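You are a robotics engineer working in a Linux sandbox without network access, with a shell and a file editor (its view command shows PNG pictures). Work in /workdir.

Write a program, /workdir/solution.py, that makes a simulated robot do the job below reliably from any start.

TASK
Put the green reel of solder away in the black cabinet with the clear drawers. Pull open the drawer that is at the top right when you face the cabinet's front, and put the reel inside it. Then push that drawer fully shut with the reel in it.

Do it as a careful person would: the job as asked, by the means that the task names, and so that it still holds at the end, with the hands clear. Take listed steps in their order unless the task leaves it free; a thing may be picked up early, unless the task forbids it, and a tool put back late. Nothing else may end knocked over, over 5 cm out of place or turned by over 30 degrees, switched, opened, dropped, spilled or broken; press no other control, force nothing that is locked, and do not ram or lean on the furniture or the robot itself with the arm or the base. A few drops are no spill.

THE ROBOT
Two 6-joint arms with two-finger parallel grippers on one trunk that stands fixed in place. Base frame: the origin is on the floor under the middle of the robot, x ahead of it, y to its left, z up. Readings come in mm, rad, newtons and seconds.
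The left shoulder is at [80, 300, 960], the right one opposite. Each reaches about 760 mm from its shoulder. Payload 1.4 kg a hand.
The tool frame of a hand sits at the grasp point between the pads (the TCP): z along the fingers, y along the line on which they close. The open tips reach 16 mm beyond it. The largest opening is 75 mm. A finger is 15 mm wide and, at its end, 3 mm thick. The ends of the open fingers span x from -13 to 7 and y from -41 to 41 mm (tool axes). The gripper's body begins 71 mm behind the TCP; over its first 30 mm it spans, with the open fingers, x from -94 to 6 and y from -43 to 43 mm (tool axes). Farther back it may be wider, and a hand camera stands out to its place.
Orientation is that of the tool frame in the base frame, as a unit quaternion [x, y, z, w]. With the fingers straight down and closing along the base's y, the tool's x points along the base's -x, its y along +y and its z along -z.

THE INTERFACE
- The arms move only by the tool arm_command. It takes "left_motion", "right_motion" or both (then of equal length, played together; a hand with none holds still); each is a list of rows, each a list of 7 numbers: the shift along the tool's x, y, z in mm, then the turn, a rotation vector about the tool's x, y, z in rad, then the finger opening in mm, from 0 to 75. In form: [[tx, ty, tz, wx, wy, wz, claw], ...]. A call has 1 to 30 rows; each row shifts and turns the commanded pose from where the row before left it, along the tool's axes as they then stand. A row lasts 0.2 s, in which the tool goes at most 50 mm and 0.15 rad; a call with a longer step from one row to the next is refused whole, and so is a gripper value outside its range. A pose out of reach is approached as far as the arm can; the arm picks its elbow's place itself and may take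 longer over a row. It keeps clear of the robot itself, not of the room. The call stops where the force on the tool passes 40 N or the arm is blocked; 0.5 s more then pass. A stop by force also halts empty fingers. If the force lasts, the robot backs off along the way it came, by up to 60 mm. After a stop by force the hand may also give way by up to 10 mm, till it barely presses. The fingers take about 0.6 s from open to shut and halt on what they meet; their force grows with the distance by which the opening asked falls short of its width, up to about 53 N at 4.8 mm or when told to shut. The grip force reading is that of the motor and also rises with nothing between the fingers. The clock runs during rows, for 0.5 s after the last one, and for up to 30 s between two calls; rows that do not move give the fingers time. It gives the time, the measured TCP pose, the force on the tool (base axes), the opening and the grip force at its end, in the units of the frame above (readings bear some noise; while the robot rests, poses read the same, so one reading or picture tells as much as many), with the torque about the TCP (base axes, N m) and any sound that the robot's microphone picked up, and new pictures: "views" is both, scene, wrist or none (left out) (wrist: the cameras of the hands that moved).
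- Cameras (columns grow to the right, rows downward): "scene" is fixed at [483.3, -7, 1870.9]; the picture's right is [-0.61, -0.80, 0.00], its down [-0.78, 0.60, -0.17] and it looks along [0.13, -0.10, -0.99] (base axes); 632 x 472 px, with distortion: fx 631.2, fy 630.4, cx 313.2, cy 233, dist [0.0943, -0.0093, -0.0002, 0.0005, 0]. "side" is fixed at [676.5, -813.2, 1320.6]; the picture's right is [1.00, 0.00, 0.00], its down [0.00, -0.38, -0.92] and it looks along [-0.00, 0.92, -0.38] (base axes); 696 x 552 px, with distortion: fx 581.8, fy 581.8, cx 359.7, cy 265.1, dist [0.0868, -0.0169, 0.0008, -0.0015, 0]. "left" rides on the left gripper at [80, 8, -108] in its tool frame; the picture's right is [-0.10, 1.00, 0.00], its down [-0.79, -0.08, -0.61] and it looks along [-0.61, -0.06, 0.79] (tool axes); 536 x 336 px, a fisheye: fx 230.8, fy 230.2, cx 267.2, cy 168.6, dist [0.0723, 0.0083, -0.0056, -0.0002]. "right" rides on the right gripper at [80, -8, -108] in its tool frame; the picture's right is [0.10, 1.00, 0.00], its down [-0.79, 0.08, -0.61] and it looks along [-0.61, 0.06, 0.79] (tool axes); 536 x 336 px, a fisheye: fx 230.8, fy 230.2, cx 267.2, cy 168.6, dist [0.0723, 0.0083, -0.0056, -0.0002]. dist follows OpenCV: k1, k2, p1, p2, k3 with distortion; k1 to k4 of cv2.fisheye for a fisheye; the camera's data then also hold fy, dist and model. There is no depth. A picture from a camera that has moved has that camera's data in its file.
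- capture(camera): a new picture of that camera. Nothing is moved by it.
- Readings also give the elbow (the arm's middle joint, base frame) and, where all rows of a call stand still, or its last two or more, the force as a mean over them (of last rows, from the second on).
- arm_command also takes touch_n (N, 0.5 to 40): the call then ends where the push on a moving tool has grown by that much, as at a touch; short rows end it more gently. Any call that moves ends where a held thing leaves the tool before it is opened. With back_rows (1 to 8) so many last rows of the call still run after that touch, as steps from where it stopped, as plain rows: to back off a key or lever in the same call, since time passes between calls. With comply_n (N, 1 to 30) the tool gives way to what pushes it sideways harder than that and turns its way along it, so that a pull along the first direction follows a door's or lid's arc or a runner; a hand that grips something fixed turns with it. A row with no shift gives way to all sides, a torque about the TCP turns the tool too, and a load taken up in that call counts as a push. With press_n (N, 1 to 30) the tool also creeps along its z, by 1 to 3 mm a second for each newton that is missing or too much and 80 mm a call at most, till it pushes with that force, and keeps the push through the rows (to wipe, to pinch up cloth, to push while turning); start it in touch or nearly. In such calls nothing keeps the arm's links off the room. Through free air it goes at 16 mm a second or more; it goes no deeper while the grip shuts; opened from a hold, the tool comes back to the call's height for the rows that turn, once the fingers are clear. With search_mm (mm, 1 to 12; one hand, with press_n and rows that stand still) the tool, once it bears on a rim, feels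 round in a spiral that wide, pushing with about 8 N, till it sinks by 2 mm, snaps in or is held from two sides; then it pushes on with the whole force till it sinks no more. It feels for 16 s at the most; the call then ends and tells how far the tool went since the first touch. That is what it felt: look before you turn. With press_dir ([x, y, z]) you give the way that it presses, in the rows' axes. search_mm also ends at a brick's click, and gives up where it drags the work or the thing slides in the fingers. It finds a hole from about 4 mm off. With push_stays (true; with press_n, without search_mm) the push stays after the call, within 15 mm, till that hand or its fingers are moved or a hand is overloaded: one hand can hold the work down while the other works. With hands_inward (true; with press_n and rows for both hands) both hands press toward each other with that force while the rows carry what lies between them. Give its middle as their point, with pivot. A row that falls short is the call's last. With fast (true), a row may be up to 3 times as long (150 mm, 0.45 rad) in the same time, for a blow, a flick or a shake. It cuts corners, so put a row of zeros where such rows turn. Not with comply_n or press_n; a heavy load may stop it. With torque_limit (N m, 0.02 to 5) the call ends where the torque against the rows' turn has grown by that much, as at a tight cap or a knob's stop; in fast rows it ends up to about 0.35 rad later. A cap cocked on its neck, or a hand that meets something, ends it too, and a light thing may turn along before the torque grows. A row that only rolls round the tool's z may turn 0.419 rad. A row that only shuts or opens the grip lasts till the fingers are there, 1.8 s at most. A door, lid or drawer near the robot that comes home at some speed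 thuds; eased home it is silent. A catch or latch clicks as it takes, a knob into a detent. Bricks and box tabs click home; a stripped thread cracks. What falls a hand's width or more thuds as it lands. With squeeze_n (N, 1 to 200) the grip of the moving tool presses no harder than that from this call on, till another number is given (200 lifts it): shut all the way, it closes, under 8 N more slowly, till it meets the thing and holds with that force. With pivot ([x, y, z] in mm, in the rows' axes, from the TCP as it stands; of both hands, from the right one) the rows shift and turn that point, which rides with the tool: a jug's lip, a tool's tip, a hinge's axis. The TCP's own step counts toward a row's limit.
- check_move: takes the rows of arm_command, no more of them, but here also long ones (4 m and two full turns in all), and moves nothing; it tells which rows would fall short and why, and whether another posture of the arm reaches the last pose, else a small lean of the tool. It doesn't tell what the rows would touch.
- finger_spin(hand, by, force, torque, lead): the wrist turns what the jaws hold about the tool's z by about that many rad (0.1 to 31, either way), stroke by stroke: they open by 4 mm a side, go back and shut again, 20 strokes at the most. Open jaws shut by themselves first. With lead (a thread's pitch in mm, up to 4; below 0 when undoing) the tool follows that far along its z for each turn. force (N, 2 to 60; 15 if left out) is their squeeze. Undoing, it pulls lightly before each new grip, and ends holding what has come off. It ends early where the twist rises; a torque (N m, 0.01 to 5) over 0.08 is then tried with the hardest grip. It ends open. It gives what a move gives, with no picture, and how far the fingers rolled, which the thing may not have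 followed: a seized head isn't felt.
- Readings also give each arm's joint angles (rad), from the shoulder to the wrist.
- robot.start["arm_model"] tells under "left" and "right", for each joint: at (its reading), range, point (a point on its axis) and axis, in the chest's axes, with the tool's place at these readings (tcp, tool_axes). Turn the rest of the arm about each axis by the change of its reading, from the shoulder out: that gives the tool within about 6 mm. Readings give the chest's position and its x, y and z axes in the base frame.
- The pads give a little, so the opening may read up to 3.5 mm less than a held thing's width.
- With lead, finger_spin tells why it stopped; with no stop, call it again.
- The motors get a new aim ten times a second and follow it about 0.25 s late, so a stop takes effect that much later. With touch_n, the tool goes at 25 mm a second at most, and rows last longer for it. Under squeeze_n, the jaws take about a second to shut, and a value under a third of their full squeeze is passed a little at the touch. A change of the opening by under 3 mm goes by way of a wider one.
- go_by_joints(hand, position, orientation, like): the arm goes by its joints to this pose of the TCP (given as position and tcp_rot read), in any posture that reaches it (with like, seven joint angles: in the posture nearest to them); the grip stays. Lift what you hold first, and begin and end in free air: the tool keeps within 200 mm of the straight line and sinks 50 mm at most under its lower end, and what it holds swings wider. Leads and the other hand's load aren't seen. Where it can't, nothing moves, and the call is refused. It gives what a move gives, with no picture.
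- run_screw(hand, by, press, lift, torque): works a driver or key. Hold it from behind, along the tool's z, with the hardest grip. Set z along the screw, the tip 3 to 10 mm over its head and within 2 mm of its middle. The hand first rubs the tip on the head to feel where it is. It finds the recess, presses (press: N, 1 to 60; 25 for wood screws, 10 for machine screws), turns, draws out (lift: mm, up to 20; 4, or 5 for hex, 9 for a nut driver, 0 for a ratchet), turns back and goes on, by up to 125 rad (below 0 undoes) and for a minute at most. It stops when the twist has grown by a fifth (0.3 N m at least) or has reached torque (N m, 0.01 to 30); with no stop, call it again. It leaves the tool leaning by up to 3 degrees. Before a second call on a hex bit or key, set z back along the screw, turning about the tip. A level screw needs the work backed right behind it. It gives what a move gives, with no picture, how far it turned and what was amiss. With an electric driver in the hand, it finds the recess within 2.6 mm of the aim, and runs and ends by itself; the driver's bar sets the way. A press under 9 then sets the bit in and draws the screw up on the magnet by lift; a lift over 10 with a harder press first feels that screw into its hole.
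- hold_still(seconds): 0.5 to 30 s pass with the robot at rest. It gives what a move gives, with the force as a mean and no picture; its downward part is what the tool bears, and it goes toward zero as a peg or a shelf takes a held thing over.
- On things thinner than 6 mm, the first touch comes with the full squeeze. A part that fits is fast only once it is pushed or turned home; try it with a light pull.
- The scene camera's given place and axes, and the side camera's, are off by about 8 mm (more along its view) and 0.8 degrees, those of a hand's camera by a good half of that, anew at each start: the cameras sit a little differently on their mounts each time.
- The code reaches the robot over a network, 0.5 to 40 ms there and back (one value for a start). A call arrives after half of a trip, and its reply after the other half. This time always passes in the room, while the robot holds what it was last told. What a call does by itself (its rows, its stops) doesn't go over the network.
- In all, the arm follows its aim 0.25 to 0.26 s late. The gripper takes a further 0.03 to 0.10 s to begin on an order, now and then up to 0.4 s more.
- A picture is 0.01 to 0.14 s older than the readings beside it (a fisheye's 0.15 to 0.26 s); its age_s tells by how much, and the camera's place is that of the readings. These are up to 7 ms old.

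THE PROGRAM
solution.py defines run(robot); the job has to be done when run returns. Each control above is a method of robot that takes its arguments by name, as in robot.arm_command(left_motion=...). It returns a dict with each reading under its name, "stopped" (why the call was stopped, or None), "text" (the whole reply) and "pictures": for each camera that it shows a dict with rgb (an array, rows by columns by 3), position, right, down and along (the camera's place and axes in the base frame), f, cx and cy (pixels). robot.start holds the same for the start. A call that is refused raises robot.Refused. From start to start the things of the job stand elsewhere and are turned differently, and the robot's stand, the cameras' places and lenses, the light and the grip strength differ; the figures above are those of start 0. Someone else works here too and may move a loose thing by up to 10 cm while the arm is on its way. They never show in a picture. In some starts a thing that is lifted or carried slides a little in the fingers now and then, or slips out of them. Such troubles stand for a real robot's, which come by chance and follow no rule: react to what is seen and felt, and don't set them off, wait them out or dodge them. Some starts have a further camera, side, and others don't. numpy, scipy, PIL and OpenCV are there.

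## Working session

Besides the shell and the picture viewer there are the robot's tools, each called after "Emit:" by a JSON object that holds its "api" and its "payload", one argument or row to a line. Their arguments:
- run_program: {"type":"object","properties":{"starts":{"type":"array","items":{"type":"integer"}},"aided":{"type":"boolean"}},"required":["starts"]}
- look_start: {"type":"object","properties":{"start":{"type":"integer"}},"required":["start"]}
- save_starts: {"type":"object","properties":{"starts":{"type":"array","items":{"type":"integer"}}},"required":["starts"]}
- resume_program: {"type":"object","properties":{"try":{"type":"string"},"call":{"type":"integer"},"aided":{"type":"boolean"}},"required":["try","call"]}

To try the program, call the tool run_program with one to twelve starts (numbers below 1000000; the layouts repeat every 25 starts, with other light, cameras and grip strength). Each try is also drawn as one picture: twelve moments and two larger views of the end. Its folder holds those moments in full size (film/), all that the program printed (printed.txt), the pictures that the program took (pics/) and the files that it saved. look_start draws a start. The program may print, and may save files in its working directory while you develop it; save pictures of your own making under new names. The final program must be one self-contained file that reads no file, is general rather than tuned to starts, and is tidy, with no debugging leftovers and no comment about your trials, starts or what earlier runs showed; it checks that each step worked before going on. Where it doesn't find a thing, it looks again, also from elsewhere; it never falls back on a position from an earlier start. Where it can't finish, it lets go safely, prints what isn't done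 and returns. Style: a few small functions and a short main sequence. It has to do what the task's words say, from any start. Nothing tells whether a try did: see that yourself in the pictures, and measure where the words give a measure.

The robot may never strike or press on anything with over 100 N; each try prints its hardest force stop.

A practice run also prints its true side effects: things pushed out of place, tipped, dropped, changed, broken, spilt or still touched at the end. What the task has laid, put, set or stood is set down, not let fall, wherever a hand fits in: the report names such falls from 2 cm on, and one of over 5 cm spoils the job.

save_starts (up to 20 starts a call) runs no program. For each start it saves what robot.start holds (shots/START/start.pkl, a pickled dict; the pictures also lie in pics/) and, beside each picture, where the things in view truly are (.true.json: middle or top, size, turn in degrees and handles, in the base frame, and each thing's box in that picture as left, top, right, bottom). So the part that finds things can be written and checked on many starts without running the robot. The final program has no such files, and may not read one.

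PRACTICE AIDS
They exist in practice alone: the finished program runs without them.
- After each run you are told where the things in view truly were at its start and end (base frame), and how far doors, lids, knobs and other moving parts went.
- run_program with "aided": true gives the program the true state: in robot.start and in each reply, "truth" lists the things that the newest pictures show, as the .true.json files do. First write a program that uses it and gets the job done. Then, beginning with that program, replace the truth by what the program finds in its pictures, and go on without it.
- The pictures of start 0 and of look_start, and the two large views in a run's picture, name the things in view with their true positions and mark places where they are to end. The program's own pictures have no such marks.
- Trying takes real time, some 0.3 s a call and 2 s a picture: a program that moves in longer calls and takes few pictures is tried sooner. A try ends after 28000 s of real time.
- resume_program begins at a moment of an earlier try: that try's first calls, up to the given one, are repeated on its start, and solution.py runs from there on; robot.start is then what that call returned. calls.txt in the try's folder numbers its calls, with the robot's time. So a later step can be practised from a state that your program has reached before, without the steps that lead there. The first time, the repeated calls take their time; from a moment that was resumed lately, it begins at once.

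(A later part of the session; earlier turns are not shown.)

```bash
cd /workdir && cat dev/main.py
```

```text
"""Put the green reel of solder into the cabinet's top right drawer and shut that drawer.

The right arm does the job. Its readings are only roughly true, so it works in the frame of the
cabinet and corrects its pose from its own camera before every fine move. Lengths are in mm.
"""
import cv2
import numpy as np
from scipy import ndimage
from scipy.optimize import least_squares
from scipy.spatial.transform import Rotation

UP = np.array([0.0, 0.0, 1.0])

# The cabinet's frame lies in the middle of the top right drawer's front: x inward, y left, z up.
COLUMNS, ROWS, PITCH_Y, PITCH_Z = 4, 3, 102.0, 77.5
FRONT_W, FRONT_H, BARS_X = 95.0, 70.0, 6.0
TAB_Z, RIM_Z, FLOOR_Z, BENCH_Z, TRAVEL = 5.5, 35.0, -29.5, -195.5, 125.0
REEL_R, REEL_H, FLANGE, BIN_H = 27.0, 28.0, 2.0, 125.0
SAFE_Z = 100.0

# The robot: its six moving joints, their dead band, and its hand in tool axes.
JOINTS = [0, 1, 3, 4, 5, 6]
PLAY = np.radians([0.1, 0.75, 0.45, 0.45, 0.2, 0.1])
LEAST_ELBOW = np.radians(28)
TIP = 16.0
GRIP_POINT = np.array([0.0, 0.0, 6.0])
FINGER_EDGES = [([8.45, 6.2, -14.2], [8.67, 18.45, -44.3], 1, 10),
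                ([-2.5, -1.17, 12.1], [-36.3, 0.56, -25.0], -1, 10),
                ([8.23, 1.55, 12.1], [8.21, 4.54, -3.9], 1, 5)]
HAND = np.array([[x, side * y, z] for side in (1, -1) for x, y, z in [
    (8, 39, 16), (-5, 39, 16), (8, 43, -14), (-30, 41, -18), (8, 57, -50), (-45, 57, -50), (-94, 50, -50),
    (6, 43, -100), (-94, 43, -100), (45, 15, -108), (93, 21, -95), (93, 21, -121),
    (-130, 35, -135), (-130, 35, -200), (-5, 40, -200)]], float)

CELL = 3.0
BENCH = np.moveaxis(np.mgrid[200:1000:CELL, -600:600:CELL], 0, 2)


class Unfinished(Exception):
    """The job cannot be carried on."""


# Geometry

def turn(vector):
    return Rotation.from_rotvec(vector).as_matrix()


def turn_between(a, b):
    return Rotation.from_matrix(b @ a.T).as_rotvec()


def tool_axes(heading, tilt, roll=0.0):
    """Fingers tilted from straight down toward a heading, then rolled about their length (degrees)."""
    lean = Rotation.from_euler("ZY", [heading, -tilt], degrees=True).as_matrix()
    return lean @ np.diag([-1.0, 1.0, -1.0]) @ turn(np.radians(roll) * UP)


class Frame:
    """An upright frame."""

    def __init__(self, origin, yaw):
        self.origin, self.yaw, self.axes = origin, yaw, turn(np.radians(yaw) * UP)

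    def at(self, *point):
        return self.origin + self.axes @ point

    def local(self, points):
        return (points - self.origin) @ self.axes


def clearance(points, boxes):
    """The least distance of points from boxes, each given as a frame and its half sizes."""
    gaps = [np.abs(frame.local(points)) - half for frame, half in boxes]
    return min((np.linalg.norm(np.maximum(gap, 0), axis=-1) + np.minimum(gap.max(-1), 0)).min() for gap in gaps)


# Fitting outlines to pictures

class View:
    """A picture and its camera. A shift (move, turn about the pivot) displaces what the camera sees."""

    def __init__(self, picture):
        self.lens = picture
        self.rgb = picture["rgb"].astype(np.float32)
        self.grey = ndimage.gaussian_filter(self.rgb.mean(2), 0.6)
        self.log = np.log(self.grey + 8)
        self.p = self.pivot = np.array(picture["position"], float)
        self.R = np.array([picture["right"], picture["down"], picture["along"]], float).T

    def pixels(self, points, shift=np.zeros(6)):
        c = ((points - self.pivot) @ turn(-shift[..., 3:]) + shift[..., None, :3] + self.pivot - self.p) @ self.R
        lens, k = self.lens, self.lens["dist"]
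        r = np.hypot(c[..., 0], c[..., 1]) + 1e-9
        if lens["model"] == "fisheye":
            a, terms = np.arctan2(r, c[..., 2]), [k[3], k[2], k[1], k[0], 1]
        else:
            a, terms = r / np.maximum(c[..., 2], 0.3 * r), [k[4], k[1], k[0], 1]
        scale = a * np.polyval(terms, a * a) / r
        return c[..., :2] * scale[..., None] * [lens["f"], lens["fy"]] + [lens["cx"], lens["cy"]]

    def corrected(self, p, R, shift):
        """Where a pose that rides with the camera truly is, if things appear displaced by this shift."""
        back = turn(-shift[3:])
        return self.pivot + back @ (p - self.pivot - shift[:3]), back @ R


def sample(image, pixels):
    return ndimage.map_coordinates(image, [pixels[..., 1], pixels[..., 0]], order=1, cval=np.nan)


def search(score, spread, trials=None):
    """The best-scoring shift, by random trials that narrow down on the best ones."""
    rng = np.random.default_rng(0)
    trials = rng.normal(size=(5000, 6)) * spread if trials is None else trials
    for narrowing in 0.6 ** np.arange(1, 9):
        best = trials[np.argsort(-score(trials))[:40]]
        trials = np.r_[best, np.repeat(best, 12, 0) + rng.normal(size=(480, 6)) * spread * narrowing]
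    return best[0]


def edge_normals(view, outline, shift=np.zeros(6)):
    """An outline is points, directions along it, and directions toward its light side."""
    points, along, light = outline
    at = view.pixels(points, shift)
    tangent = view.pixels(points + along, shift) - at
    normal = np.c_[tangent[:, 1], -tangent[:, 0]] / np.linalg.norm(tangent, axis=1)[:, None]
    return at, normal * np.sign(((view.pixels(points + light, shift) - at) * normal).sum(1))[:, None]


def fit_edges(view, image, outline, shift, spread):
    """Refine a shift on the image's edges; also gives the share of the outline that is confirmed."""
    for reach in (4, 3, 2):
        at, normal = edge_normals(view, outline, shift)
        steps = np.arange(-reach, reach + 0.1, 0.2)
        line, half = at[:, None] + steps[:, None] * normal[:, None], 0.75 * normal[:, None]
        rise = np.nan_to_num(sample(image, line + half) - sample(image, line - half))
        peak = rise.argmax(1)
        seen = (rise.max(1) > 12) & (peak > 0) & (peak < len(steps) - 1)
        found = at + steps[peak][:, None] * normal

        def misses(trial):
            return ((view.pixels(outline[0], trial) - found) * normal).sum(1)[seen]

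        shift = least_squares(lambda s: np.r_[misses(s) / 0.6, s / spread], shift, loss="soft_l1", x_scale=spread).x
    return shift, (np.abs(misses(shift)) < 1).sum() / len(seen)


def fit_silhouette(view, image, outline, spread):
    _, normal = edge_normals(view, outline)
    soft = np.log(ndimage.gaussian_filter(image, 0.7) + 8)

    def score(shifts):
        at = view.pixels(outline[0], shifts)
        return np.nansum(np.clip(sample(soft, at + 2 * normal) - sample(soft, at - 2 * normal), -0.1, 1.0), -1)

    return fit_edges(view, image, outline, search(score, spread), spread)


def finger_outline(gap):
    rows = [np.array([point + [0, gap / 2, 0], np.subtract(b, a) / 30, [0, outward, 0]]) * [1, side, 1]
            for side in (1, -1) for a, b, outward, count in FINGER_EDGES for point in np.linspace(a, b, count)]
    return np.swapaxes(rows, 0, 1)


# Seeing the cabinet

def fronts_outline(cabinet):
    """The edges between the drawer fronts and the black bars, but for the top right drawer's."""
    rows = []
    for column, row in list(np.ndindex(COLUMNS, ROWS))[1:]:
        middle = np.array([BARS_X, column * PITCH_Y, -row * PITCH_Z])
        for side in (1, -1):
            for t in np.linspace(-0.4, 0.4, 7):
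                rows.append([middle + [0, side * FRONT_W / 2, t * FRONT_H], [0, 0, 1], [0, -side, 0]])
                rows.append([middle + [0, t * FRONT_W, side * FRONT_H / 2], [0, 1, 0], [0, 0, -side]])
    outline = np.swapaxes(rows, 0, 1) @ cabinet.axes.T
    outline[0] += cabinet.origin
    return outline


def bars_score(view, outline, every=3, width=3):
    """Scores shifts by how much darker the picture is on the bars than on the fronts beside them."""
    points, _, light = outline[:, ::every]
    bars = ndimage.gaussian_filter(ndimage.minimum_filter(view.log, width), 1)

    def score(shifts):
        contrast = (sample(view.log, view.pixels(points + 12 * light, shifts))
                    - sample(bars, view.pixels(points - 3.5 * light, shifts)))
        return np.nansum(np.clip(contrast, -0.2, 0.8), -1)

    return score


def fit_fronts(view, cabinet, spread):
    outline, spread = fronts_outline(cabinet), np.repeat(spread, 3)
    return fit_edges(view, view.grey, outline, search(bars_score(view, outline), spread), spread)


def spot_cabinet(view):
    raise NotImplementedError


# Seeing the reel and the bin beside it

def greenness(view):
    r, g, b = np.moveaxis(ndimage.gaussian_filter(view.rgb, (0.6, 0.6, 0)), 2, 0)
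    return 255 * np.clip(np.minimum(g - r, 2 * (g - b)) / (g + 15), 0, 0.5)


def reel_outline(top, camera):
    """The top flange's rim and the near side of the bottom flange."""
    angles = np.linspace(0, 2 * np.pi, 40, endpoint=False)
    out = np.c_[np.cos(angles), np.sin(angles), 0 * angles]
    facing = out[:, :2] @ (camera - top)[:2] / np.hypot(*(camera - top)[:2])
    drop = np.r_[FLANGE * (facing > 0), np.full((facing > 0.3).sum(), REEL_H)]
    out = np.r_[out, out[facing > 0.3]]
    return np.array([top + REEL_R * out - drop[:, None] * UP, np.cross(UP, out), -out])


def from_above(view, image, z):
    """The image laid out on the level plane at height z."""
    return np.nan_to_num(sample(image, view.pixels(np.dstack([BENCH, np.full(BENCH.shape[:2], z)]))))


def spot_reel(view, z):
    """The middle of a green disc of the reel's size at height z, or None."""
    r = np.hypot(*np.mgrid[-48:49:CELL, -48:49:CELL])
    disc, ring = (r > 12) & (r < 26), (r > 38) & (r < 48)
    match = cv2.filter2D(from_above(view, greenness(view), z), -1, disc / disc.sum() - 3 * ring / ring.sum())
    best = np.unravel_index(match.argmax(), match.shape)
    return np.r_[BENCH[best], z] if match[best] > 60 else None


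def spot_bin(view, z):
    """A list with the box round the blue bin that stands at height z, if there is one."""
    r, g, b = np.moveaxis(ndimage.gaussian_filter(view.rgb / np.percentile(view.rgb, 75, (0, 1)), (1, 1, 0)), 2, 0)
    blue = ndimage.binary_fill_holes((b - np.maximum(r, g) > 0.07 * (b + 0.1)) & (b > 0.25)).astype(float)
    covered = np.minimum(from_above(view, blue, z), from_above(view, blue, z + BIN_H)) > 0.5
    parts, count = ndimage.label(ndimage.binary_opening(covered, iterations=6))
    if not count:
        return []
    middle, size, yaw = cv2.minAreaRect(BENCH[parts == np.bincount(parts[parts > 0]).argmax()].astype(np.float32))
    return [(Frame(np.r_[middle, z], yaw), np.r_[np.divide(size, 2) + CELL, BIN_H])]


# The right arm

class Arm:
    """p and R are the best guess of the tool's true pose: its reading plus the error last seen."""

    def __init__(self, robot):
        self.robot = robot
        model, chest = robot.start["arm_model"]["right"], np.array(robot.start["chest position"])
        self.home, self.points, self.axes, limits = (np.array(model[key])[JOINTS]
                                                     for key in ("at", "point", "axis", "range"))
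        self.points += chest
        self.tool = model["tcp"] + chest, Rotation.from_matrix(np.transpose(model["tool_axes"])).as_matrix()
        self.limits = limits.T + [[0.05], [-0.05]]
        self.limits[0, 2] = LEAST_ELBOW
        self.error = np.zeros(3), np.eye(3)
        self.take(robot.start)
        self.command, self.way, self.opening = self.joints, np.zeros(6), 75.0
        self.mount = self.find_mount(View(robot.start["pictures"]["right"]))

    def take(self, reply):
        self.joints = np.array(reply["right_joint angles"])[JOINTS]
        self.read = np.array(reply["right_position"]), Rotation.from_quat(reply["right_tcp_rot"]).as_matrix()
        self.gap, self.heard = reply["right_finger_gap"], str(reply.get("heard"))

    @property
    def p(self):
        return self.read[0] + self.error[0]

    @property
    def R(self):
        return self.error[1] @ self.read[1]

    def bearing(self, p):
        return np.degrees(np.arctan2(*(p - self.points[0])[1::-1]))

    def find_mount(self, view):
        """The camera's true pose in tool axes, from how it sees the fingers."""
        view.p, view.R = (view.p - self.p) @ self.R, self.R.T @ view.R
        view.pivot = view.p
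        shift, share = fit_silhouette(view, view.grey, finger_outline(self.gap), np.repeat([4, 0.004], 3))
        return view.corrected(view.p, view.R, shift * (share > 0.5))

    def forward(self, joints):
        p, R = self.tool
        for point, spin in zip(self.points[::-1], turn(self.axes * (joints - self.home)[:, None])[::-1]):
            p, R = point + spin @ (p - point), spin @ R
        return p, R

    def inverse(self, p, R, near):
        """Joint angles for a true pose. Where the arm is too short, the hand's tilt gives way."""
        p, R = p - self.error[0], self.error[1].T @ R

        def misses(joints):
            at, axes = self.forward(joints)
            return np.r_[at - p, turn_between(R, axes) @ R * [300, 10, 300]]

        return least_squares(misses, np.clip(near, *self.limits), bounds=self.limits, xtol=1e-5).x

    def send(self, rows, **options):
        for first in range(0, len(rows), 30):
            reply = self.robot.arm_command(right_motion=[[*map(float, row), self.opening] for row in rows[first:first + 30]],
                                           **options)
            self.take(reply)
            if reply["stopped"] or "out of reach" in reply["text"]:
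                self.command, self.way = self.joints, np.zeros(6)
                return False
        return True

    def rows_to(self, command):
        poses = [self.forward(joints) for joints in (self.command, command)]
        count = 1 + int(max(np.linalg.norm(poses[1][0] - poses[0][0]) / 45,
                            np.linalg.norm(turn_between(poses[0][1], poses[1][1])) / 0.13))
        poses = [self.forward(joints) for joints in np.linspace(self.command, command, count + 1)]
        self.command = command
        return [np.r_[(p1 - p0) @ R0, turn_between(R0, R1) @ R0] for (p0, R0), (p1, R1) in zip(poses, poses[1:])]

    def move(self, p, R, speed=25):
        """Ease along a straight line; a joint that turns back is first taken across its dead band."""
        spin = turn_between(self.R, R)
        count = 1 + int(1.5 * max(np.linalg.norm(p - self.p) / speed, np.linalg.norm(spin) / 0.13))
        joints, rows = self.inverse(self.p, self.R, self.joints), []
        for part in (1 - np.cos(np.pi * np.arange(1, count + 1) / count)) / 2:
            step = self.inverse(self.p + part * (p - self.p), turn(part * spin) @ self.R, joints) - joints
            way = np.clip(self.way + step / np.radians(0.08), -1, 1)
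            rows += self.rows_to(self.command + step + PLAY * (way - self.way))
            joints, self.way = joints + step, way
        return self.send(rows)

    def go(self, p, R, within=15, speed=25):
        """Move and correct until the tool is that near; False if it was stopped or doesn't get there."""
        for _ in range(5):
            if not self.move(p, R, speed):
                return False
            if np.linalg.norm(p - self.p) < within:
                return True
        return np.linalg.norm(p - self.p) < 2 * within

    def grip(self, opening, **options):
        self.opening = float(opening)
        self.send([np.zeros(6)] * 5, **options)

    def view(self):
        view = View(self.robot.capture(camera="right")["pictures"]["right"])
        view.p, view.R, view.pivot = self.p + self.R @ self.mount[0], self.R @ self.mount[1], self.p
        return view

    def correct(self, view, shift):
        p, R = view.corrected(self.p, self.R, shift)
        self.error = p - self.read[0], R @ self.read[1].T

    def locate(self, cabinet, spread):
        view = self.view()
        shift, share = fit_fronts(view, cabinet, spread)
        if share > 0.25:
            self.correct(view, shift)
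        return share

    def sight_reel(self, top, spread):
        view = self.view()
        shift, share = fit_silhouette(view, greenness(view), reel_outline(top, view.p), np.repeat(spread, 3))
        if share > 0.5:
            self.correct(view, shift)
        return share


def plan_pick(arm, top, boxes):
    """The hand's axes and the way in that keep the hand clearest of the boxes."""
    plans = []
    for lean in range(-40, 61, 5):
        for tilt, back in ((42, 70), (42, 140), (47, 110), (52, 140)):
            heading = arm.bearing(top) + lean
            R, way = tool_axes(heading, tilt), Frame(np.zeros(3), heading).at(-back, 0, 135)
            path = top + np.r_[np.linspace(0 * way, way, 10), np.linspace(way, way + 130 * UP, 6)]
            room = clearance(path[:, None] + (HAND - GRIP_POINT) @ R.T, boxes)
            plans.append((min(room, 30) - 0.12 * abs(lean) - 0.3 * (tilt - 42) - back / 40, room, R, way))
    for _, room, R, way in sorted(plans, key=lambda plan: -plan[0]):
        if arm.inverse(top + 10 * UP - R @ GRIP_POINT, R, arm.joints)[2] > LEAST_ELBOW + 0.02:
            return room, R, way
```

```bash
cd /workdir && cat dev/exp3.py && cat dev/debug.py && cat dev/show.py && ls runs
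```

```text
def run(robot):
    O, A, yaw = true_cabinet(robot)
    cab = Frame(O, yaw)
    h = Arm(robot)
    h.go(np.array([430, -300, 1020.]), tool_axes(0, 45))
    h.go(np.array([470, 0, 1040.]), tool_axes(0, 50))
    h.view()
    scene = View(robot.start['pictures']['scene'])
    shift, share = fit_fronts(scene, cab, [18, .002]); scene_pose = scene.corrected(scene.p, scene.R, shift)
    lean = np.clip((h.bearing(O) - yaw) / 2, -30, 30)
    R = tool_axes(yaw + lean, 90, -90 if lean < 15 else 90)
    h.opening = 44.
    h.go(cab.at(-130, 0, 25), R)
    h.locate(cab, [15, .05])
    h.go(cab.at(-55, 0, TAB_Z), R, within=3)
    h.locate(cab, [5, .02])
    h.go(cab.at(-TIP, 0, TAB_Z), R, within=2, speed=10)
    front_error = h.error
    h.grip(0, squeeze_n=200)
    p0 = h.p
    h.move(p0 - 115 * A[:, 0], h.R, speed=20)
    for k in range(8):
        p1 = h.p
        h.move(p1 - 6 * A[:, 0], h.R)
        if (p1 - h.p) @ A[:, 0] < 2.5: break
    h.grip(44)
    h.go(cab.at(-190, 0, TAB_Z), R)
    side = h.bearing(O) - yaw > 40
    X, Y, hd = (-62, 8, 85) if side else (-77, 0, 3)
    Rp = tool_axes(yaw + hd, 45)
    h.go(cab.at(-190, 0, SAFE_Z), R)
    h.go(cab.at(-165, Y, SAFE_Z), Rp)
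    h.locate(cab, [12, .05])
    if not side:
        h.go(cab.at(-100, Y, 75), Rp)
        h.locate(cab, [6, .02])
    else:
        h.go(cab.at(-150, Y, 70), Rp)
        h.locate(cab, [6, .02])
    place_error = h.error
    h.go(cab.at(-165, Y, SAFE_Z), Rp)
    table = O[2] + BENCH_Z
    for attempt in range(5):
        h.error = place_error; h.opening = 70.
        h.go(np.array([430, -400, O[2] + SAFE_Z]), tool_axes(0, 50))
        scene = View(robot.capture(camera='scene')['pictures']['scene']); scene.p, scene.R = scene_pose
        top = spot_reel(scene, O[2] + FLOOR_Z + REEL_H)
        if top is not None and abs(cab.local(top) - [-62, 0, 0])[:2].max() < 45:
            print('INSIDE', cab.local(top)); break
        top = spot_reel(scene, table + REEL_H)
        print('scene reel', top)
        if top is None: return
        boxes = spot_bin(scene, table) + [(Frame(cab.at(-72, 0, 0), yaw), [73, 48, 35]), (Frame(cab.at(80, 153, -76), yaw), [100, 207, 120])]
        room, Rk, way = plan_pick(h, top, boxes)
        print('plan', room, angles(Rk), way)
        at = top - UP - Rk @ GRIP_POINT
        h.go(at + way + 130 * UP, Rk)
        h.go(at + way, Rk)
        robot.capture(camera='scene')
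        ok = h.sight_reel(top, [12, .01]) > 0.5
        for part, within in ((0.5, 5), (0.18, 3), (0, 1.5)):
            if not ok: break
            h.go(at + part * way, Rk, within=within, speed=20)
            ok = h.sight_reel(top, [5, .01]) > 0.5
        if ok and np.linalg.norm(at - h.p) > 2: h.go(at, Rk, within=1.5)
        if not ok:
            h.go(at + way, Rk); h.go(at + way + 130 * UP, Rk)
            continue
        h.grip(0, squeeze_n=25); h.view()
        ok = h.go(at + way, Rk, speed=20); h.view()
        h.go(at + way + 130 * UP, Rk)
        if h.gap < 45: continue
        h.error = place_error
        spot = lambda Z: cab.at(X, Y, Z) - tool_axes(yaw + hd, 56) @ GRIP_POINT
        h.go(spot(SAFE_Z), Rp, within=5); h.view()
        if h.gap < 45: continue
        h.go(spot(70), Rp, within=3, speed=10)
        if h.gap < 45: continue
        h.move(spot(36), Rp, speed=8)
        for k in range(10):
            z = cab.local(h.p + h.R @ GRIP_POINT)[2]
            h.move(spot(z - 7), Rp, speed=6)
            if z - cab.local(h.p + h.R @ GRIP_POINT)[2] < 2.5: break
        print('PLACE', cab.local(h.p + h.R @ GRIP_POINT), 'true', cab.local(np.array(truth(robot.last, 'solder reel')['centre'])))
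        h.view()
        h.grip(59)
        h.go(spot(SAFE_Z), Rp, speed=15)
    h.error = front_error; h.opening = 44.
    h.go(cab.at(-190, 0, SAFE_Z), R)
    h.go(cab.at(-175, 0, TAB_Z), R, within=4)
    h.locate(cab, [8, .02])
    h.go(cab.at(-50, 0, TAB_Z), R, within=5, speed=15)
    h.locate(cab, [5, .02])
    h.move(cab.at(-28, 0, TAB_Z), R, speed=6)
    for k in range(10):
        x = cab.local(h.p)[0]
        h.move(cab.at(x + 4, 0, TAB_Z), R)
        if 'click' in h.heard: print('CLICK', cab.local(h.p))
        if cab.local(h.p)[0] - x < 1.5 and x > -25: break
    print('SHUT', cab.local(h.p))
    h.go(cab.at(-90, 0, TAB_Z), R)
    h.locate(cab, [6, .02])

import pickle, builtins, time
OUT = open('out.txt', 'w')
def print(*a): builtins.print(*a, file=OUT, flush=True)
LOG = []
np.set_printoptions(precision=1, suppress=True, linewidth=220)
def truth(r, name):
    return next((t for t in r.get('truth', []) if t['name'] == name), None)
def true_cabinet(robot):
    t = truth(robot.start, 'top right small parts cabinet drawer')
    yaw = np.degrees(np.arctan2(-t['axis'][1], -t['axis'][0])); axes = turn(np.radians(yaw) * UP)
    return np.array(t['handles'][0]) + axes @ [10, 0, -5.5], axes, yaw
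class Spy:
    def __init__(s, robot):
        s.r = robot; s.start = robot.start; s.Refused = robot.Refused; s.last = robot.start; LOG.append(robot.start)
    def __getattr__(s, name):
        f = getattr(s.r, name)
        def call(**kw):
            r = f(**kw); LOG.append(dict(r, call=name, kw=kw))
            if name != 'capture': s.last = r
            return r
        return call
def _wrap(cls, name, after):
    old = getattr(cls, name)
    def new(self, *a, **k):
        out = old(self, *a, **k); after(self, out, a, k); return out
    setattr(cls, name, new)
def angles(R): return np.array([np.degrees(np.arctan2(R[1, 2], R[0, 2])), np.degrees(np.arccos(-R[2, 2]))])
def _send(h, ok, a, k):
    r = h.robot.last; d = truth(r, 'top right small parts cabinet drawer'); e = truth(r, 'solder reel')
    print(f' t{r["time"]:.1f}', 'p', h.p, angles(h.R).round(), 'miss', h.p - getattr(h, 'goal', h.p), 'lag', np.degrees(h.command - h.joints), 'f', np.round(r['right_force']), 'gap', h.gap,
          '|', d and d['now'], e and (np.array(e['centre'], int).tolist(), e['tilt']), *[l for l in r['text'].split('\n') if 'heard' in l or 'reach' in l], r['stopped'] or '')
_wrap(Arm, 'send', _send)
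_move = Arm.move
def _m(h, p, R, *a, **k):
    h.goal = p
    return _move(h, p, R, *a, **k)
Arm.move = _m
def _view(h, v, a, k): LOG[-1].update(view=(v.p, v.R), hand=(h.p, h.R), read=h.read, gap=h.gap, t=h.robot.last['time'], mount=h.mount, truth=h.robot.last.get('truth'))
_wrap(Arm, 'view', _view)
def _fix(name):
    def f(h, out, a, k):
        first = (a[0].origin, a[0].yaw) if name == 'locate' else a[0]
        LOG[-1].update(kind=name, args=(first, a[1]), after=(h.p + h.R @ h.mount[0], h.R @ h.mount[1]))
        print(name, len(LOG) - 1, np.round(out, 2), 'offset', h.error[0], 'twist', np.degrees(Rotation.from_matrix(h.error[1]).as_rotvec()), 'p', h.p)
    return f
_wrap(Arm, 'locate', _fix('locate')); _wrap(Arm, 'sight_reel', _fix('reel'))
_run = run
def run(robot):
    try: _run(Spy(robot))
    finally: pickle.dump(LOG, open('log.pkl', 'wb'))
import sys,pickle,json
exec(open('/workdir/dev/main.py').read())
from PIL import Image
def load(run): return pickle.load(open(f'/workdir/runs/{run}/log.pkl','rb'))
def draw(r,scale=1.0,gamma=.8):
    pic=list(r['pictures'].values())[0]; v=View(pic)
    im=cv2.resize((255*(v.rgb/255)**gamma).astype('uint8'),None,fx=scale,fy=scale,interpolation=cv2.INTER_CUBIC)
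    if 'after' in r:
        v.p,v.R=r['after']
        if r['kind']=='locate':
            P=fronts_outline(Frame(*r['args'][0]))[0]
        else: P=reel_outline(r['args'][0],v.p)[0]
        for u in v.pixels(P): cv2.circle(im,tuple(((u+.5)*scale).astype(int).tolist()),1,(255,0,0),-1)
    return im[::-1,::-1] if pic['model']=='fisheye' else im
def sheet(ims,cols):
    h=max(i.shape[0] for i in ims); w=max(i.shape[1] for i in ims); W=np.zeros((h*-(-len(ims)//cols),w*cols,3),'uint8')
    for k,i in enumerate(ims): W[k//cols*h:k//cols*h+i.shape[0],k%cols*w:k%cols*w+i.shape[1]]=i
    Image.fromarray(W).save('/workdir/pics/z.png')
if __name__=='__main__':
    ims=[]
    for a in sys.argv[3:]:
        run,idx=a.split(':'); L=load(run)
        ims+=[draw(L[int(i)],float(sys.argv[2])) for i in idx.split(',')]
    sheet(ims,int(sys.argv[1]))
002_start1
004_start0
005_start0
006_start0
006_start3
007_start0
007_start3
011_start0
011_start1
011_start3
012_start0
012_start1
012_start3
```

```bash
cd /workdir && ls -la runs/012_start0 runs/011_start0 && cat runs/012_start0/out.txt | head -80; cat dev/main.py dev/exp3.py dev/debug.py | diff - solution.py && echo same
```

```text
runs/011_start0:
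total 20500
drwxr-xr-x  4 agent agent     4096 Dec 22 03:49 .
drwxr-xr-x 15 agent agent     4096 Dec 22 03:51 ..
-rw-r--r--  1 agent agent     1820 Jan  1  1970 calls.txt
drwxr-xr-x  2 agent agent     4096 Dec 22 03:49 film
-rw-r--r--  1 agent agent  1506026 Jan  1  1970 film.png
-rw-r--r--  1 agent agent 19431205 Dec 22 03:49 log.pkl
-rw-r--r--  1 agent agent     9027 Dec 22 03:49 out.txt
drwxr-xr-x  2 agent agent     4096 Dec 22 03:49 pics
-rw-r--r--  1 agent agent        0 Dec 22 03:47 printed.txt
-rw-r--r--  1 agent agent    19136 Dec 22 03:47 solution.py

runs/012_start0:
total 4724
drwxr-xr-x  4 agent agent    4096 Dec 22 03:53 .
drwxr-xr-x 15 agent agent    4096 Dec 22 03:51 ..
-rw-r--r--  1 agent agent    1801 Jan  1  1970 calls.txt
drwxr-xr-x  2 agent agent    4096 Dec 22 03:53 film
-rw-r--r--  1 agent agent 1245303 Jan  1  1970 film.png
-rw-r--r--  1 agent agent 3535480 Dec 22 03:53 log.pkl
-rw-r--r--  1 agent agent   10318 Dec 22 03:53 out.txt
drwxr-xr-x  2 agent agent    4096 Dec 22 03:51 pics
-rw-r--r--  1 agent agent       0 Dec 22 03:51 printed.txt
-rw-r--r--  1 agent agent   16002 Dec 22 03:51 solution.py
 t1.8 p [ 430.2 -298.5 1017.4] [ 0.3 44.4] lag [-0.2 -1.5  2.6] sl 181 f [5. 0. 2.] gap 75.1 | 0.0 ([689, -197, 754], 0) 
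 t3.9 p [ 657.  -329.8  967.6] [-0.2 58.8] lag [ 2.8 -1.7 -5. ] sl 85 f [-3. -0.  2.] gap 75.1 | 0.0 ([689, -197, 754], 0) 
speed 1
 t8.4 p [ 659.6 -329.8  950.7] [-0.1 59.5] lag [ 0.2 -1.7 -8.1] sl 93 f [-1.  1.  3.] gap 75.1 | 0.0 ([689, -197, 754], 0) 
 t13.0 p [ 659.1 -329.8  929.8] [-0.2 59.3] lag [ 0.7 -1.7 -7.2] sl 99 f [-1.  0.  3.] gap 75.1 | 0.0 ([689, -197, 754], 0) 
 t17.5 p [ 658.2 -329.4  908.8] [-0.2 59.3] lag [ 1.6 -2.1 -6.2] sl 105 f [ 3. -0.  2.] gap 75.1 | 0.0 ([689, -197, 754], 0) 
 t22.0 p [ 656.  -329.7  910.9] [-0.2 57.9] lag [ 3.8 -1.8 11.7] sl 99 f [-0. -0. -2.] gap 75.1 | 0.0 ([689, -197, 754], 0) 
 t26.5 p [ 658.  -329.9  931.2] [-0.1 57.8] lag [ 1.8 -1.6 11.4] sl 93 f [-2.  1. -2.] gap 75.1 | 0.0 ([689, -197, 754], 0) 
 t31.0 p [ 658.4 -329.7  949.6] [-0.1 57.7] lag [ 1.4 -1.8 13. ] sl 85 f [ 1. -0. -3.] gap 75.1 | 0.0 ([689, -197, 754], 0) 
speed 2
 t33.5 p [ 659.7 -330.7  944.2] [-0.2 58.7] lag [ 0.1 -0.8 -1.6] sl 93 f [ 3. -0.  1.] gap 75.1 | 0.0 ([689, -197, 754], 0) 
 t36.0 p [ 659.8 -330.3  933.4] [-0.3 59.5] lag [  0.   -1.2 -10.8] sl 99 f [ 1. -0.  2.] gap 75.1 | 0.0 ([689, -197, 754], 0) 
 t38.5 p [ 660.3 -330.4  912.6] [-0.3 59.5] lag [ -0.5  -1.1 -10. ] sl 105 f [-0. -0.  2.] gap 75.1 | 0.0 ([689, -197, 754], 0) 
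 t41.1 p [ 657.3 -330.8  913.4] [-0.1 58. ] lag [ 2.5 -0.7  9.2] sl 99 f [-2. -1. -2.] gap 75.1 | 0.0 ([689, -197, 754], 0) 
 t43.6 p [ 657.7 -330.3  930.3] [-0.2 57.7] lag [ 2.1 -1.2 12.3] sl 93 f [-0.  1. -2.] gap 75.1 | 0.0 ([689, -197, 754], 0) 
 t46.1 p [ 658.4 -330.4  949.7] [-0.2 57.7] lag [ 1.4 -1.1 12.9] sl 85 f [-1.  0. -3.] gap 75.1 | 0.0 ([689, -197, 754], 0) 
speed 4
 t47.6 p [ 659.6 -330.9  943.8] [-0.2 58.8] lag [ 0.2 -0.6 -1.2] sl 93 f [3. 0. 1.] gap 75.1 | 0.0 ([689, -197, 754], 0) 
 t49.1 p [ 660.  -329.9  932.4] [-0.1 59.5] lag [-0.2 -1.6 -9.8] sl 99 f [0. 0. 2.] gap 75.1 | 0.0 ([689, -197, 754], 0) 
 t50.6 p [ 661.6 -330.8  912.7] [-0.3 59.5] lag [ -1.8  -0.7 -10.1] sl 105 f [-0.  0.  2.] gap 75.1 | 0.0 ([689, -197, 754], 0) 
 t52.1 p [ 657.7 -330.6  912.3] [-0.2 57.8] lag [ 2.1 -0.9 10.3] sl 99 f [-1.  0. -1.] gap 75.1 | 0.0 ([689, -197, 754], 0) 
 t53.6 p [ 658.  -331.   929.4] [-0.3 57.6] lag [ 1.8 -0.5 13.2] sl 93 f [-4.  0. -3.] gap 75.1 | 0.0 ([689, -197, 754], 0) 
 t55.2 p [ 658.2 -330.2  950.2] [-0.1 57.6] lag [ 1.6 -1.3 12.4] sl 85 f [-2. -0. -2.] gap 75.1 | 0.0 ([689, -197, 754], 0) 
speed 8
 t56.4 p [ 660.  -329.6  944.5] [-0.  58.8] lag [-0.2 -1.9 -1.9] sl 93 f [-2. -0.  1.] gap 75.1 | 0.0 ([689, -197, 754], 0) 
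 t57.5 p [ 660.8 -330.8  931.7] [-0.3 59.5] lag [-1.  -0.7 -9.1] sl 99 f [-1.  1.  2.] gap 75.1 | 0.0 ([689, -197, 754], 0) 
 t58.6 p [ 661.2 -330.9  911.3] [-0.3 59.5] lag [-1.4 -0.6 -8.7] sl 105 f [-2.  1.  3.] gap 75.1 | 0.0 ([689, -197, 754], 0) 
 t59.7 p [ 657.2 -330.8  911. ] [-0.2 57.7] lag [ 2.6 -0.7 11.6] sl 99 f [-1.  0. -3.] gap 75.1 | 0.0 ([689, -197, 754], 0) 
 t60.8 p [ 658.3 -330.5  931.3] [-0.2 57.8] lag [ 1.5 -1.  11.3] sl 93 f [ 0.  1. -2.] gap 75.1 | 0.0 ([689, -197, 754], 0) 
 t61.9 p [ 657.8 -330.1  951.1] [-0.2 57.7] lag [ 2.  -1.4 11.5] sl 85 f [ 0.  1. -3.] gap 75.1 | 0.0 ([689, -197, 754], 0) 
small
 t62.7 p [ 657.9 -330.   950.9] [-0.2 57.7] lag [ 1.9 -1.5  9.2] sl 86 f [ 3.  0. -2.] gap 75.1 | 0.0 ([689, -197, 754], 0) 
 t63.4 p [ 658.3 -330.4  951. ] [-0.1 57.9] lag [ 1.5 -1.1  6.6] sl 87 f [ 2. -0. -0.] gap 75.1 | 0.0 ([689, -197, 754], 0) 
 t64.1 p [ 659.4 -329.6  951.7] [-0.2 58.2] lag [ 0.4 -1.9  3.4] sl 88 f [-1. -0.  0.] gap 75.1 | 0.0 ([689, -197, 754], 0) 
 t64.8 p [ 660.3 -330.1  952.8] [-0.1 58.6] lag [-0.5 -1.4 -0.2] sl 89 f [ 3. -1.  1.] gap 75.1 | 0.0 ([689, -197, 754], 0) 
 t65.5 p [ 660.2 -330.4  951.3] [-0.2 58.7] lag [-0.4 -1.1 -1.2] sl 90 f [ 5. -0.  1.] gap 75.1 | 0.0 ([689, -197, 754], 0) 
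 t66.2 p [ 659.6 -329.7  948.8] [-0.  58.6] lag [ 0.2 -1.8 -1.2] sl 91 f [-6. -0. -0.] gap 75.1 | 0.0 ([689, -197, 754], 0) 
 t67.0 p [ 661.1 -330.7  950.2] [-0.3 59.1] lag [-1.3 -0.8 -5.1] sl 92 f [ 4. -1.  1.] gap 75.1 | 0.0 ([689, -197, 754], 0) 
 t67.7 p [ 661.1 -330.5  949. ] [-0.3 59.1] lag [-1.3 -1.  -6.4] sl 93 f [1. 1. 1.] gap 75.1 | 0.0 ([689, -197, 754], 0) 
 t68.4 p [ 660.8 -330.8  947.3] [-0.3 59.2] lag [-1.  -0.7 -7.2] sl 93 f [3. 0. 2.] gap 75.1 | 0.0 ([689, -197, 754], 0) 
 t69.1 p [ 660.6 -330.7  946.2] [-0.3 59.3] lag [-0.8 -0.8 -8.6] sl 94 f [ 0. -1.  2.] gap 75.1 | 0.0 ([689, -197, 754], 0) 
 t69.8 p [ 660.6 -330.9  945.1] [-0.1 59.3] lag [ -0.8  -0.6 -10. ] sl 95 f [ 1. -0.  2.] gap 75.1 | 0.0 ([689, -197, 754], 0) 
 t70.5 p [ 660.8 -330.9  942.7] [-0.1 59.3] lag [ -1.   -0.6 -10.1] sl 96 f [-0. -0.  1.] gap 75.1 | 0.0 ([689, -197, 754], 0) 
 t71.2 p [ 660.1 -330.2  938.9] [-0.1 59.3] lag [-0.3 -1.3 -8.8] sl 97 f [1. 0. 2.] gap 75.1 | 0.0 ([689, -197, 754], 0) 
 t71.9 p [ 659.6 -330.9  936.1] [-0.3 59.3] lag [ 0.2 -0.6 -8.5] sl 97 f [2. 0. 2.] gap 75.1 | 0.0 ([689, -197, 754], 0) 
 t72.7 p [ 660.3 -330.2  934.8] [-0.1 59.4] lag [-0.5 -1.3 -9.7] sl 98 f [-1.  0.  2.] gap 75.1 | 0.0 ([689, -197, 754], 0) 
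 t73.4 p [ 660.5 -330.4  932.5] [-0.1 59.4] lag [-0.7 -1.1 -9.9] sl 99 f [-0. -1.  1.] gap 75.1 | 0.0 ([689, -197, 754], 0) 
 t74.1 p [ 660.4 -330.5  929.2] [-0.1 59.4] lag [-0.6 -1.  -9.1] sl 100 f [1. 1. 2.] gap 75.1 | 0.0 ([689, -197, 754], 0) 
 t74.8 p [ 660.7 -330.7  926.8] [-0.1 59.3] lag [-0.9 -0.8 -9.2] sl 100 f [-1.  0.  2.] gap 75.1 | 0.0 ([689, -197, 754], 0) 
 t75.5 p [ 660.7 -330.8  924.2] [-0.1 59.3] lag [-0.9 -0.7 -9.1] sl 101 f [-1. -0.  2.] gap 75.1 | 0.0 ([689, -197, 754], 0) 
 t76.2 p [ 661.  -330.8  921.9] [-0.1 59.3] lag [-1.2 -0.7 -9.3] sl 102 f [-0. -1.  3.] gap 75.1 | 0.0 ([689, -197, 754], 0) 
 t76.9 p [ 660.7 -331.1  918.1] [-0.3 59.3] lag [-0.9 -0.4 -8. ] sl 103 f [ 3. -0.  3.] gap 75.1 | 0.0 ([689, -197, 754], 0) 
 t77.6 p [ 661.3 -330.9  916.5] [-0.3 59.3] lag [-1.5 -0.6 -8.9] sl 103 f [-0.  1.  2.] gap 75.1 | 0.0 ([689, -197, 754], 0) 
 t78.4 p [ 660.8 -330.4  914.4] [-0.1 59.3] lag [-1.  -1.1 -9.3] sl 104 f [-0. -0.  2.] gap 75.1 | 0.0 ([689, -197, 754], 0) 
 t79.1 p [ 661.  -331.2  912.1] [-0.3 59.3] lag [-1.2 -0.3 -9.5] sl 105 f [ 1. -1.  2.] gap 75.1 | 0.0 ([689, -197, 754], 0) 
 t79.8 p [ 661.  -330.7  912.3] [-0.1 59.3] lag [-1.2 -0.8 -7.2] sl 104 f [-1.  0.  0.] gap 75.1 | 0.0 ([689, -197, 754], 0) 
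 t80.5 p [ 660.9 -330.8  912.4] [-0.1 59.3] lag [-1.1 -0.7 -4.8] sl 103 f [-4. -0.  2.] gap 75.1 | 0.0 ([689, -197, 754], 0) 
 t81.2 p [ 659.9 -330.9  911.1] [-0.3 59. ] lag [-0.1 -0.6 -1. ] sl 103 f [-6.  1.  0.] gap 75.1 | 0.0 ([689, -197, 754], 0) 
 t81.9 p [ 658.7 -330.8  911. ] [-0.2 58.6] lag [ 1.1 -0.7  1.6] sl 102 f [-4.  1. -2.] gap 75.1 | 0.0 ([689, -197, 754], 0) 
 t82.6 p [ 658.6 -330.4  911.5] [-0.1 58.4] lag [ 1.2 -1.1  3.6] sl 101 f [-5. -0. -1.] gap 75.1 | 0.0 ([689, -197, 754], 0) 
 t83.3 p [ 658.7 -331.   912.7] [-0.1 58.4] lag [ 1.1 -0.5  4.9] sl 100 f [ 0. -0. -2.] gap 75.1 | 0.0 ([689, -197, 754], 0) 
 t84.1 p [ 658.6 -330.5  913.4] [-0.1 58.2] lag [ 1.2 -1.   6.7] sl 100 f [-2. -0. -2.] gap 75.1 | 0.0 ([689, -197, 754], 0) 
 t84.8 p [ 658.2 -330.6  913.9] [-0.2 58. ] lag [ 1.6 -0.9  8.7] sl 99 f [-2.  0. -2.] gap 75.1 | 0.0 ([689, -197, 754], 0) 
 t85.5 p [ 658.1 -331.   914.1] [-0.2 57.8] lag [ 1.7 -0.5 11. ] sl 98 f [ 0.  0. -3.] gap 75.1 | 0.0 ([689, -197, 754], 0) 
 t86.2 p [ 658.6 -330.6  915.5] [-0.2 57.8] lag [ 1.2 -0.9 12.1] sl 97 f [ 2.  1. -3.] gap 75.1 | 0.0 ([689, -197, 754], 0) 
 t86.9 p [ 658.1 -330.3  917.1] [-0.2 57.7] lag [ 1.7 -1.2 13. ] sl 97 f [ 1. -0. -3.] gap 75.1 | 0.0 ([689, -197, 754], 0) 
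 t87.6 p [ 658.4 -330.9  920.6] [-0.2 57.7] lag [ 1.4 -0.6 12. ] sl 96 f [-1.  0. -3.] gap 75.1 | 0.0 ([689, -197, 754], 0) 
 t88.3 p [ 657.9 -330.6  923.4] [-0.2 57.7] lag [ 1.9 -0.9 11.7] sl 95 f [ 0. -0. -3.] gap 75.1 | 0.0 ([689, -197, 754], 0) 
 t89.0 p [ 658.6 -330.4  926.2] [-0.2 57.8] lag [ 1.2 -1.1 11.4] sl 94 f [-0.  1. -2.] gap 75.1 | 0.0 ([689, -197, 754], 0) 
 t89.8 p [ 658.5 -330.7  927. ] [-0.2 57.7] lag [ 1.3 -0.8 13.1] sl 93 f [ 0. -0. -2.] gap 75.1 | 0.0 ([689, -197, 754], 0) 
 t90.5 p [ 659.1 -330.7  929.7] [-0.2 57.7] lag [ 0.7 -0.8 12.9] sl 93 f [ 0.  0. -5.] gap 75.1 | 0.0 ([689, -197, 754], 0) 
small slow
 t91.8 p [ 659.6 -330.5  930.6] [-0.1 57.8] lag [ 0.2 -1.   8. ] sl 94 f [ 6. -0.  1.] gap 75.1 | 0.0 ([689, -197, 754], 0) 
 t93.1 p [ 659.7 -330.4  929. ] [-0.2 58. ] lag [ 0.1 -1.1  5.6] sl 95 f [ 5. -1.  0.] gap 75.1 | 0.0 ([689, -197, 754], 0) 
 t94.4 p [ 660.  -330.5  927.9] [-0.1 58.3] lag [-0.2 -1.   2.7] sl 97 f [ 3. -0.  0.] gap 75.1 | 0.0 ([689, -197, 754], 0) 
 t95.7 p [ 660.  -330.6  927. ] [-0.3 58.6] lag [-0.2 -0.9 -0.4] sl 98 f [ 2. -1.  1.] gap 75.1 | 0.0 ([689, -197, 754], 0) 
 t97.0 p [ 659.1 -330.7  923.5] [-0.3 58.7] lag [ 0.7 -0.8 -0.9] sl 99 f [3. 1. 1.] gap 75.1 | 0.0 ([689, -197, 754], 0) 
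 t98.4 p [ 658.6 -330.3  921.5] [-0.1 58.9] lag [ 1.2 -1.2 -2.9] sl 100 f [ 2. -0.  3.] gap 75.1 | 0.0 ([689, -197, 754], 0) 
 t99.7 p [ 659.7 -330.5  921.6] [-0.1 59.2] lag [ 0.1 -1.  -7. ] sl 101 f [ 0. -0.  2.] gap 75.1 | 0.0 ([689, -197, 754], 0) 
 t101.0 p [ 658.7 -330.8  917. ] [-0.1 59.3] lag [ 1.1 -0.7 -6.4] sl 102 f [1. 1. 1.] gap 75.1 | 0.0 ([689, -197, 754], 0) 
same
```

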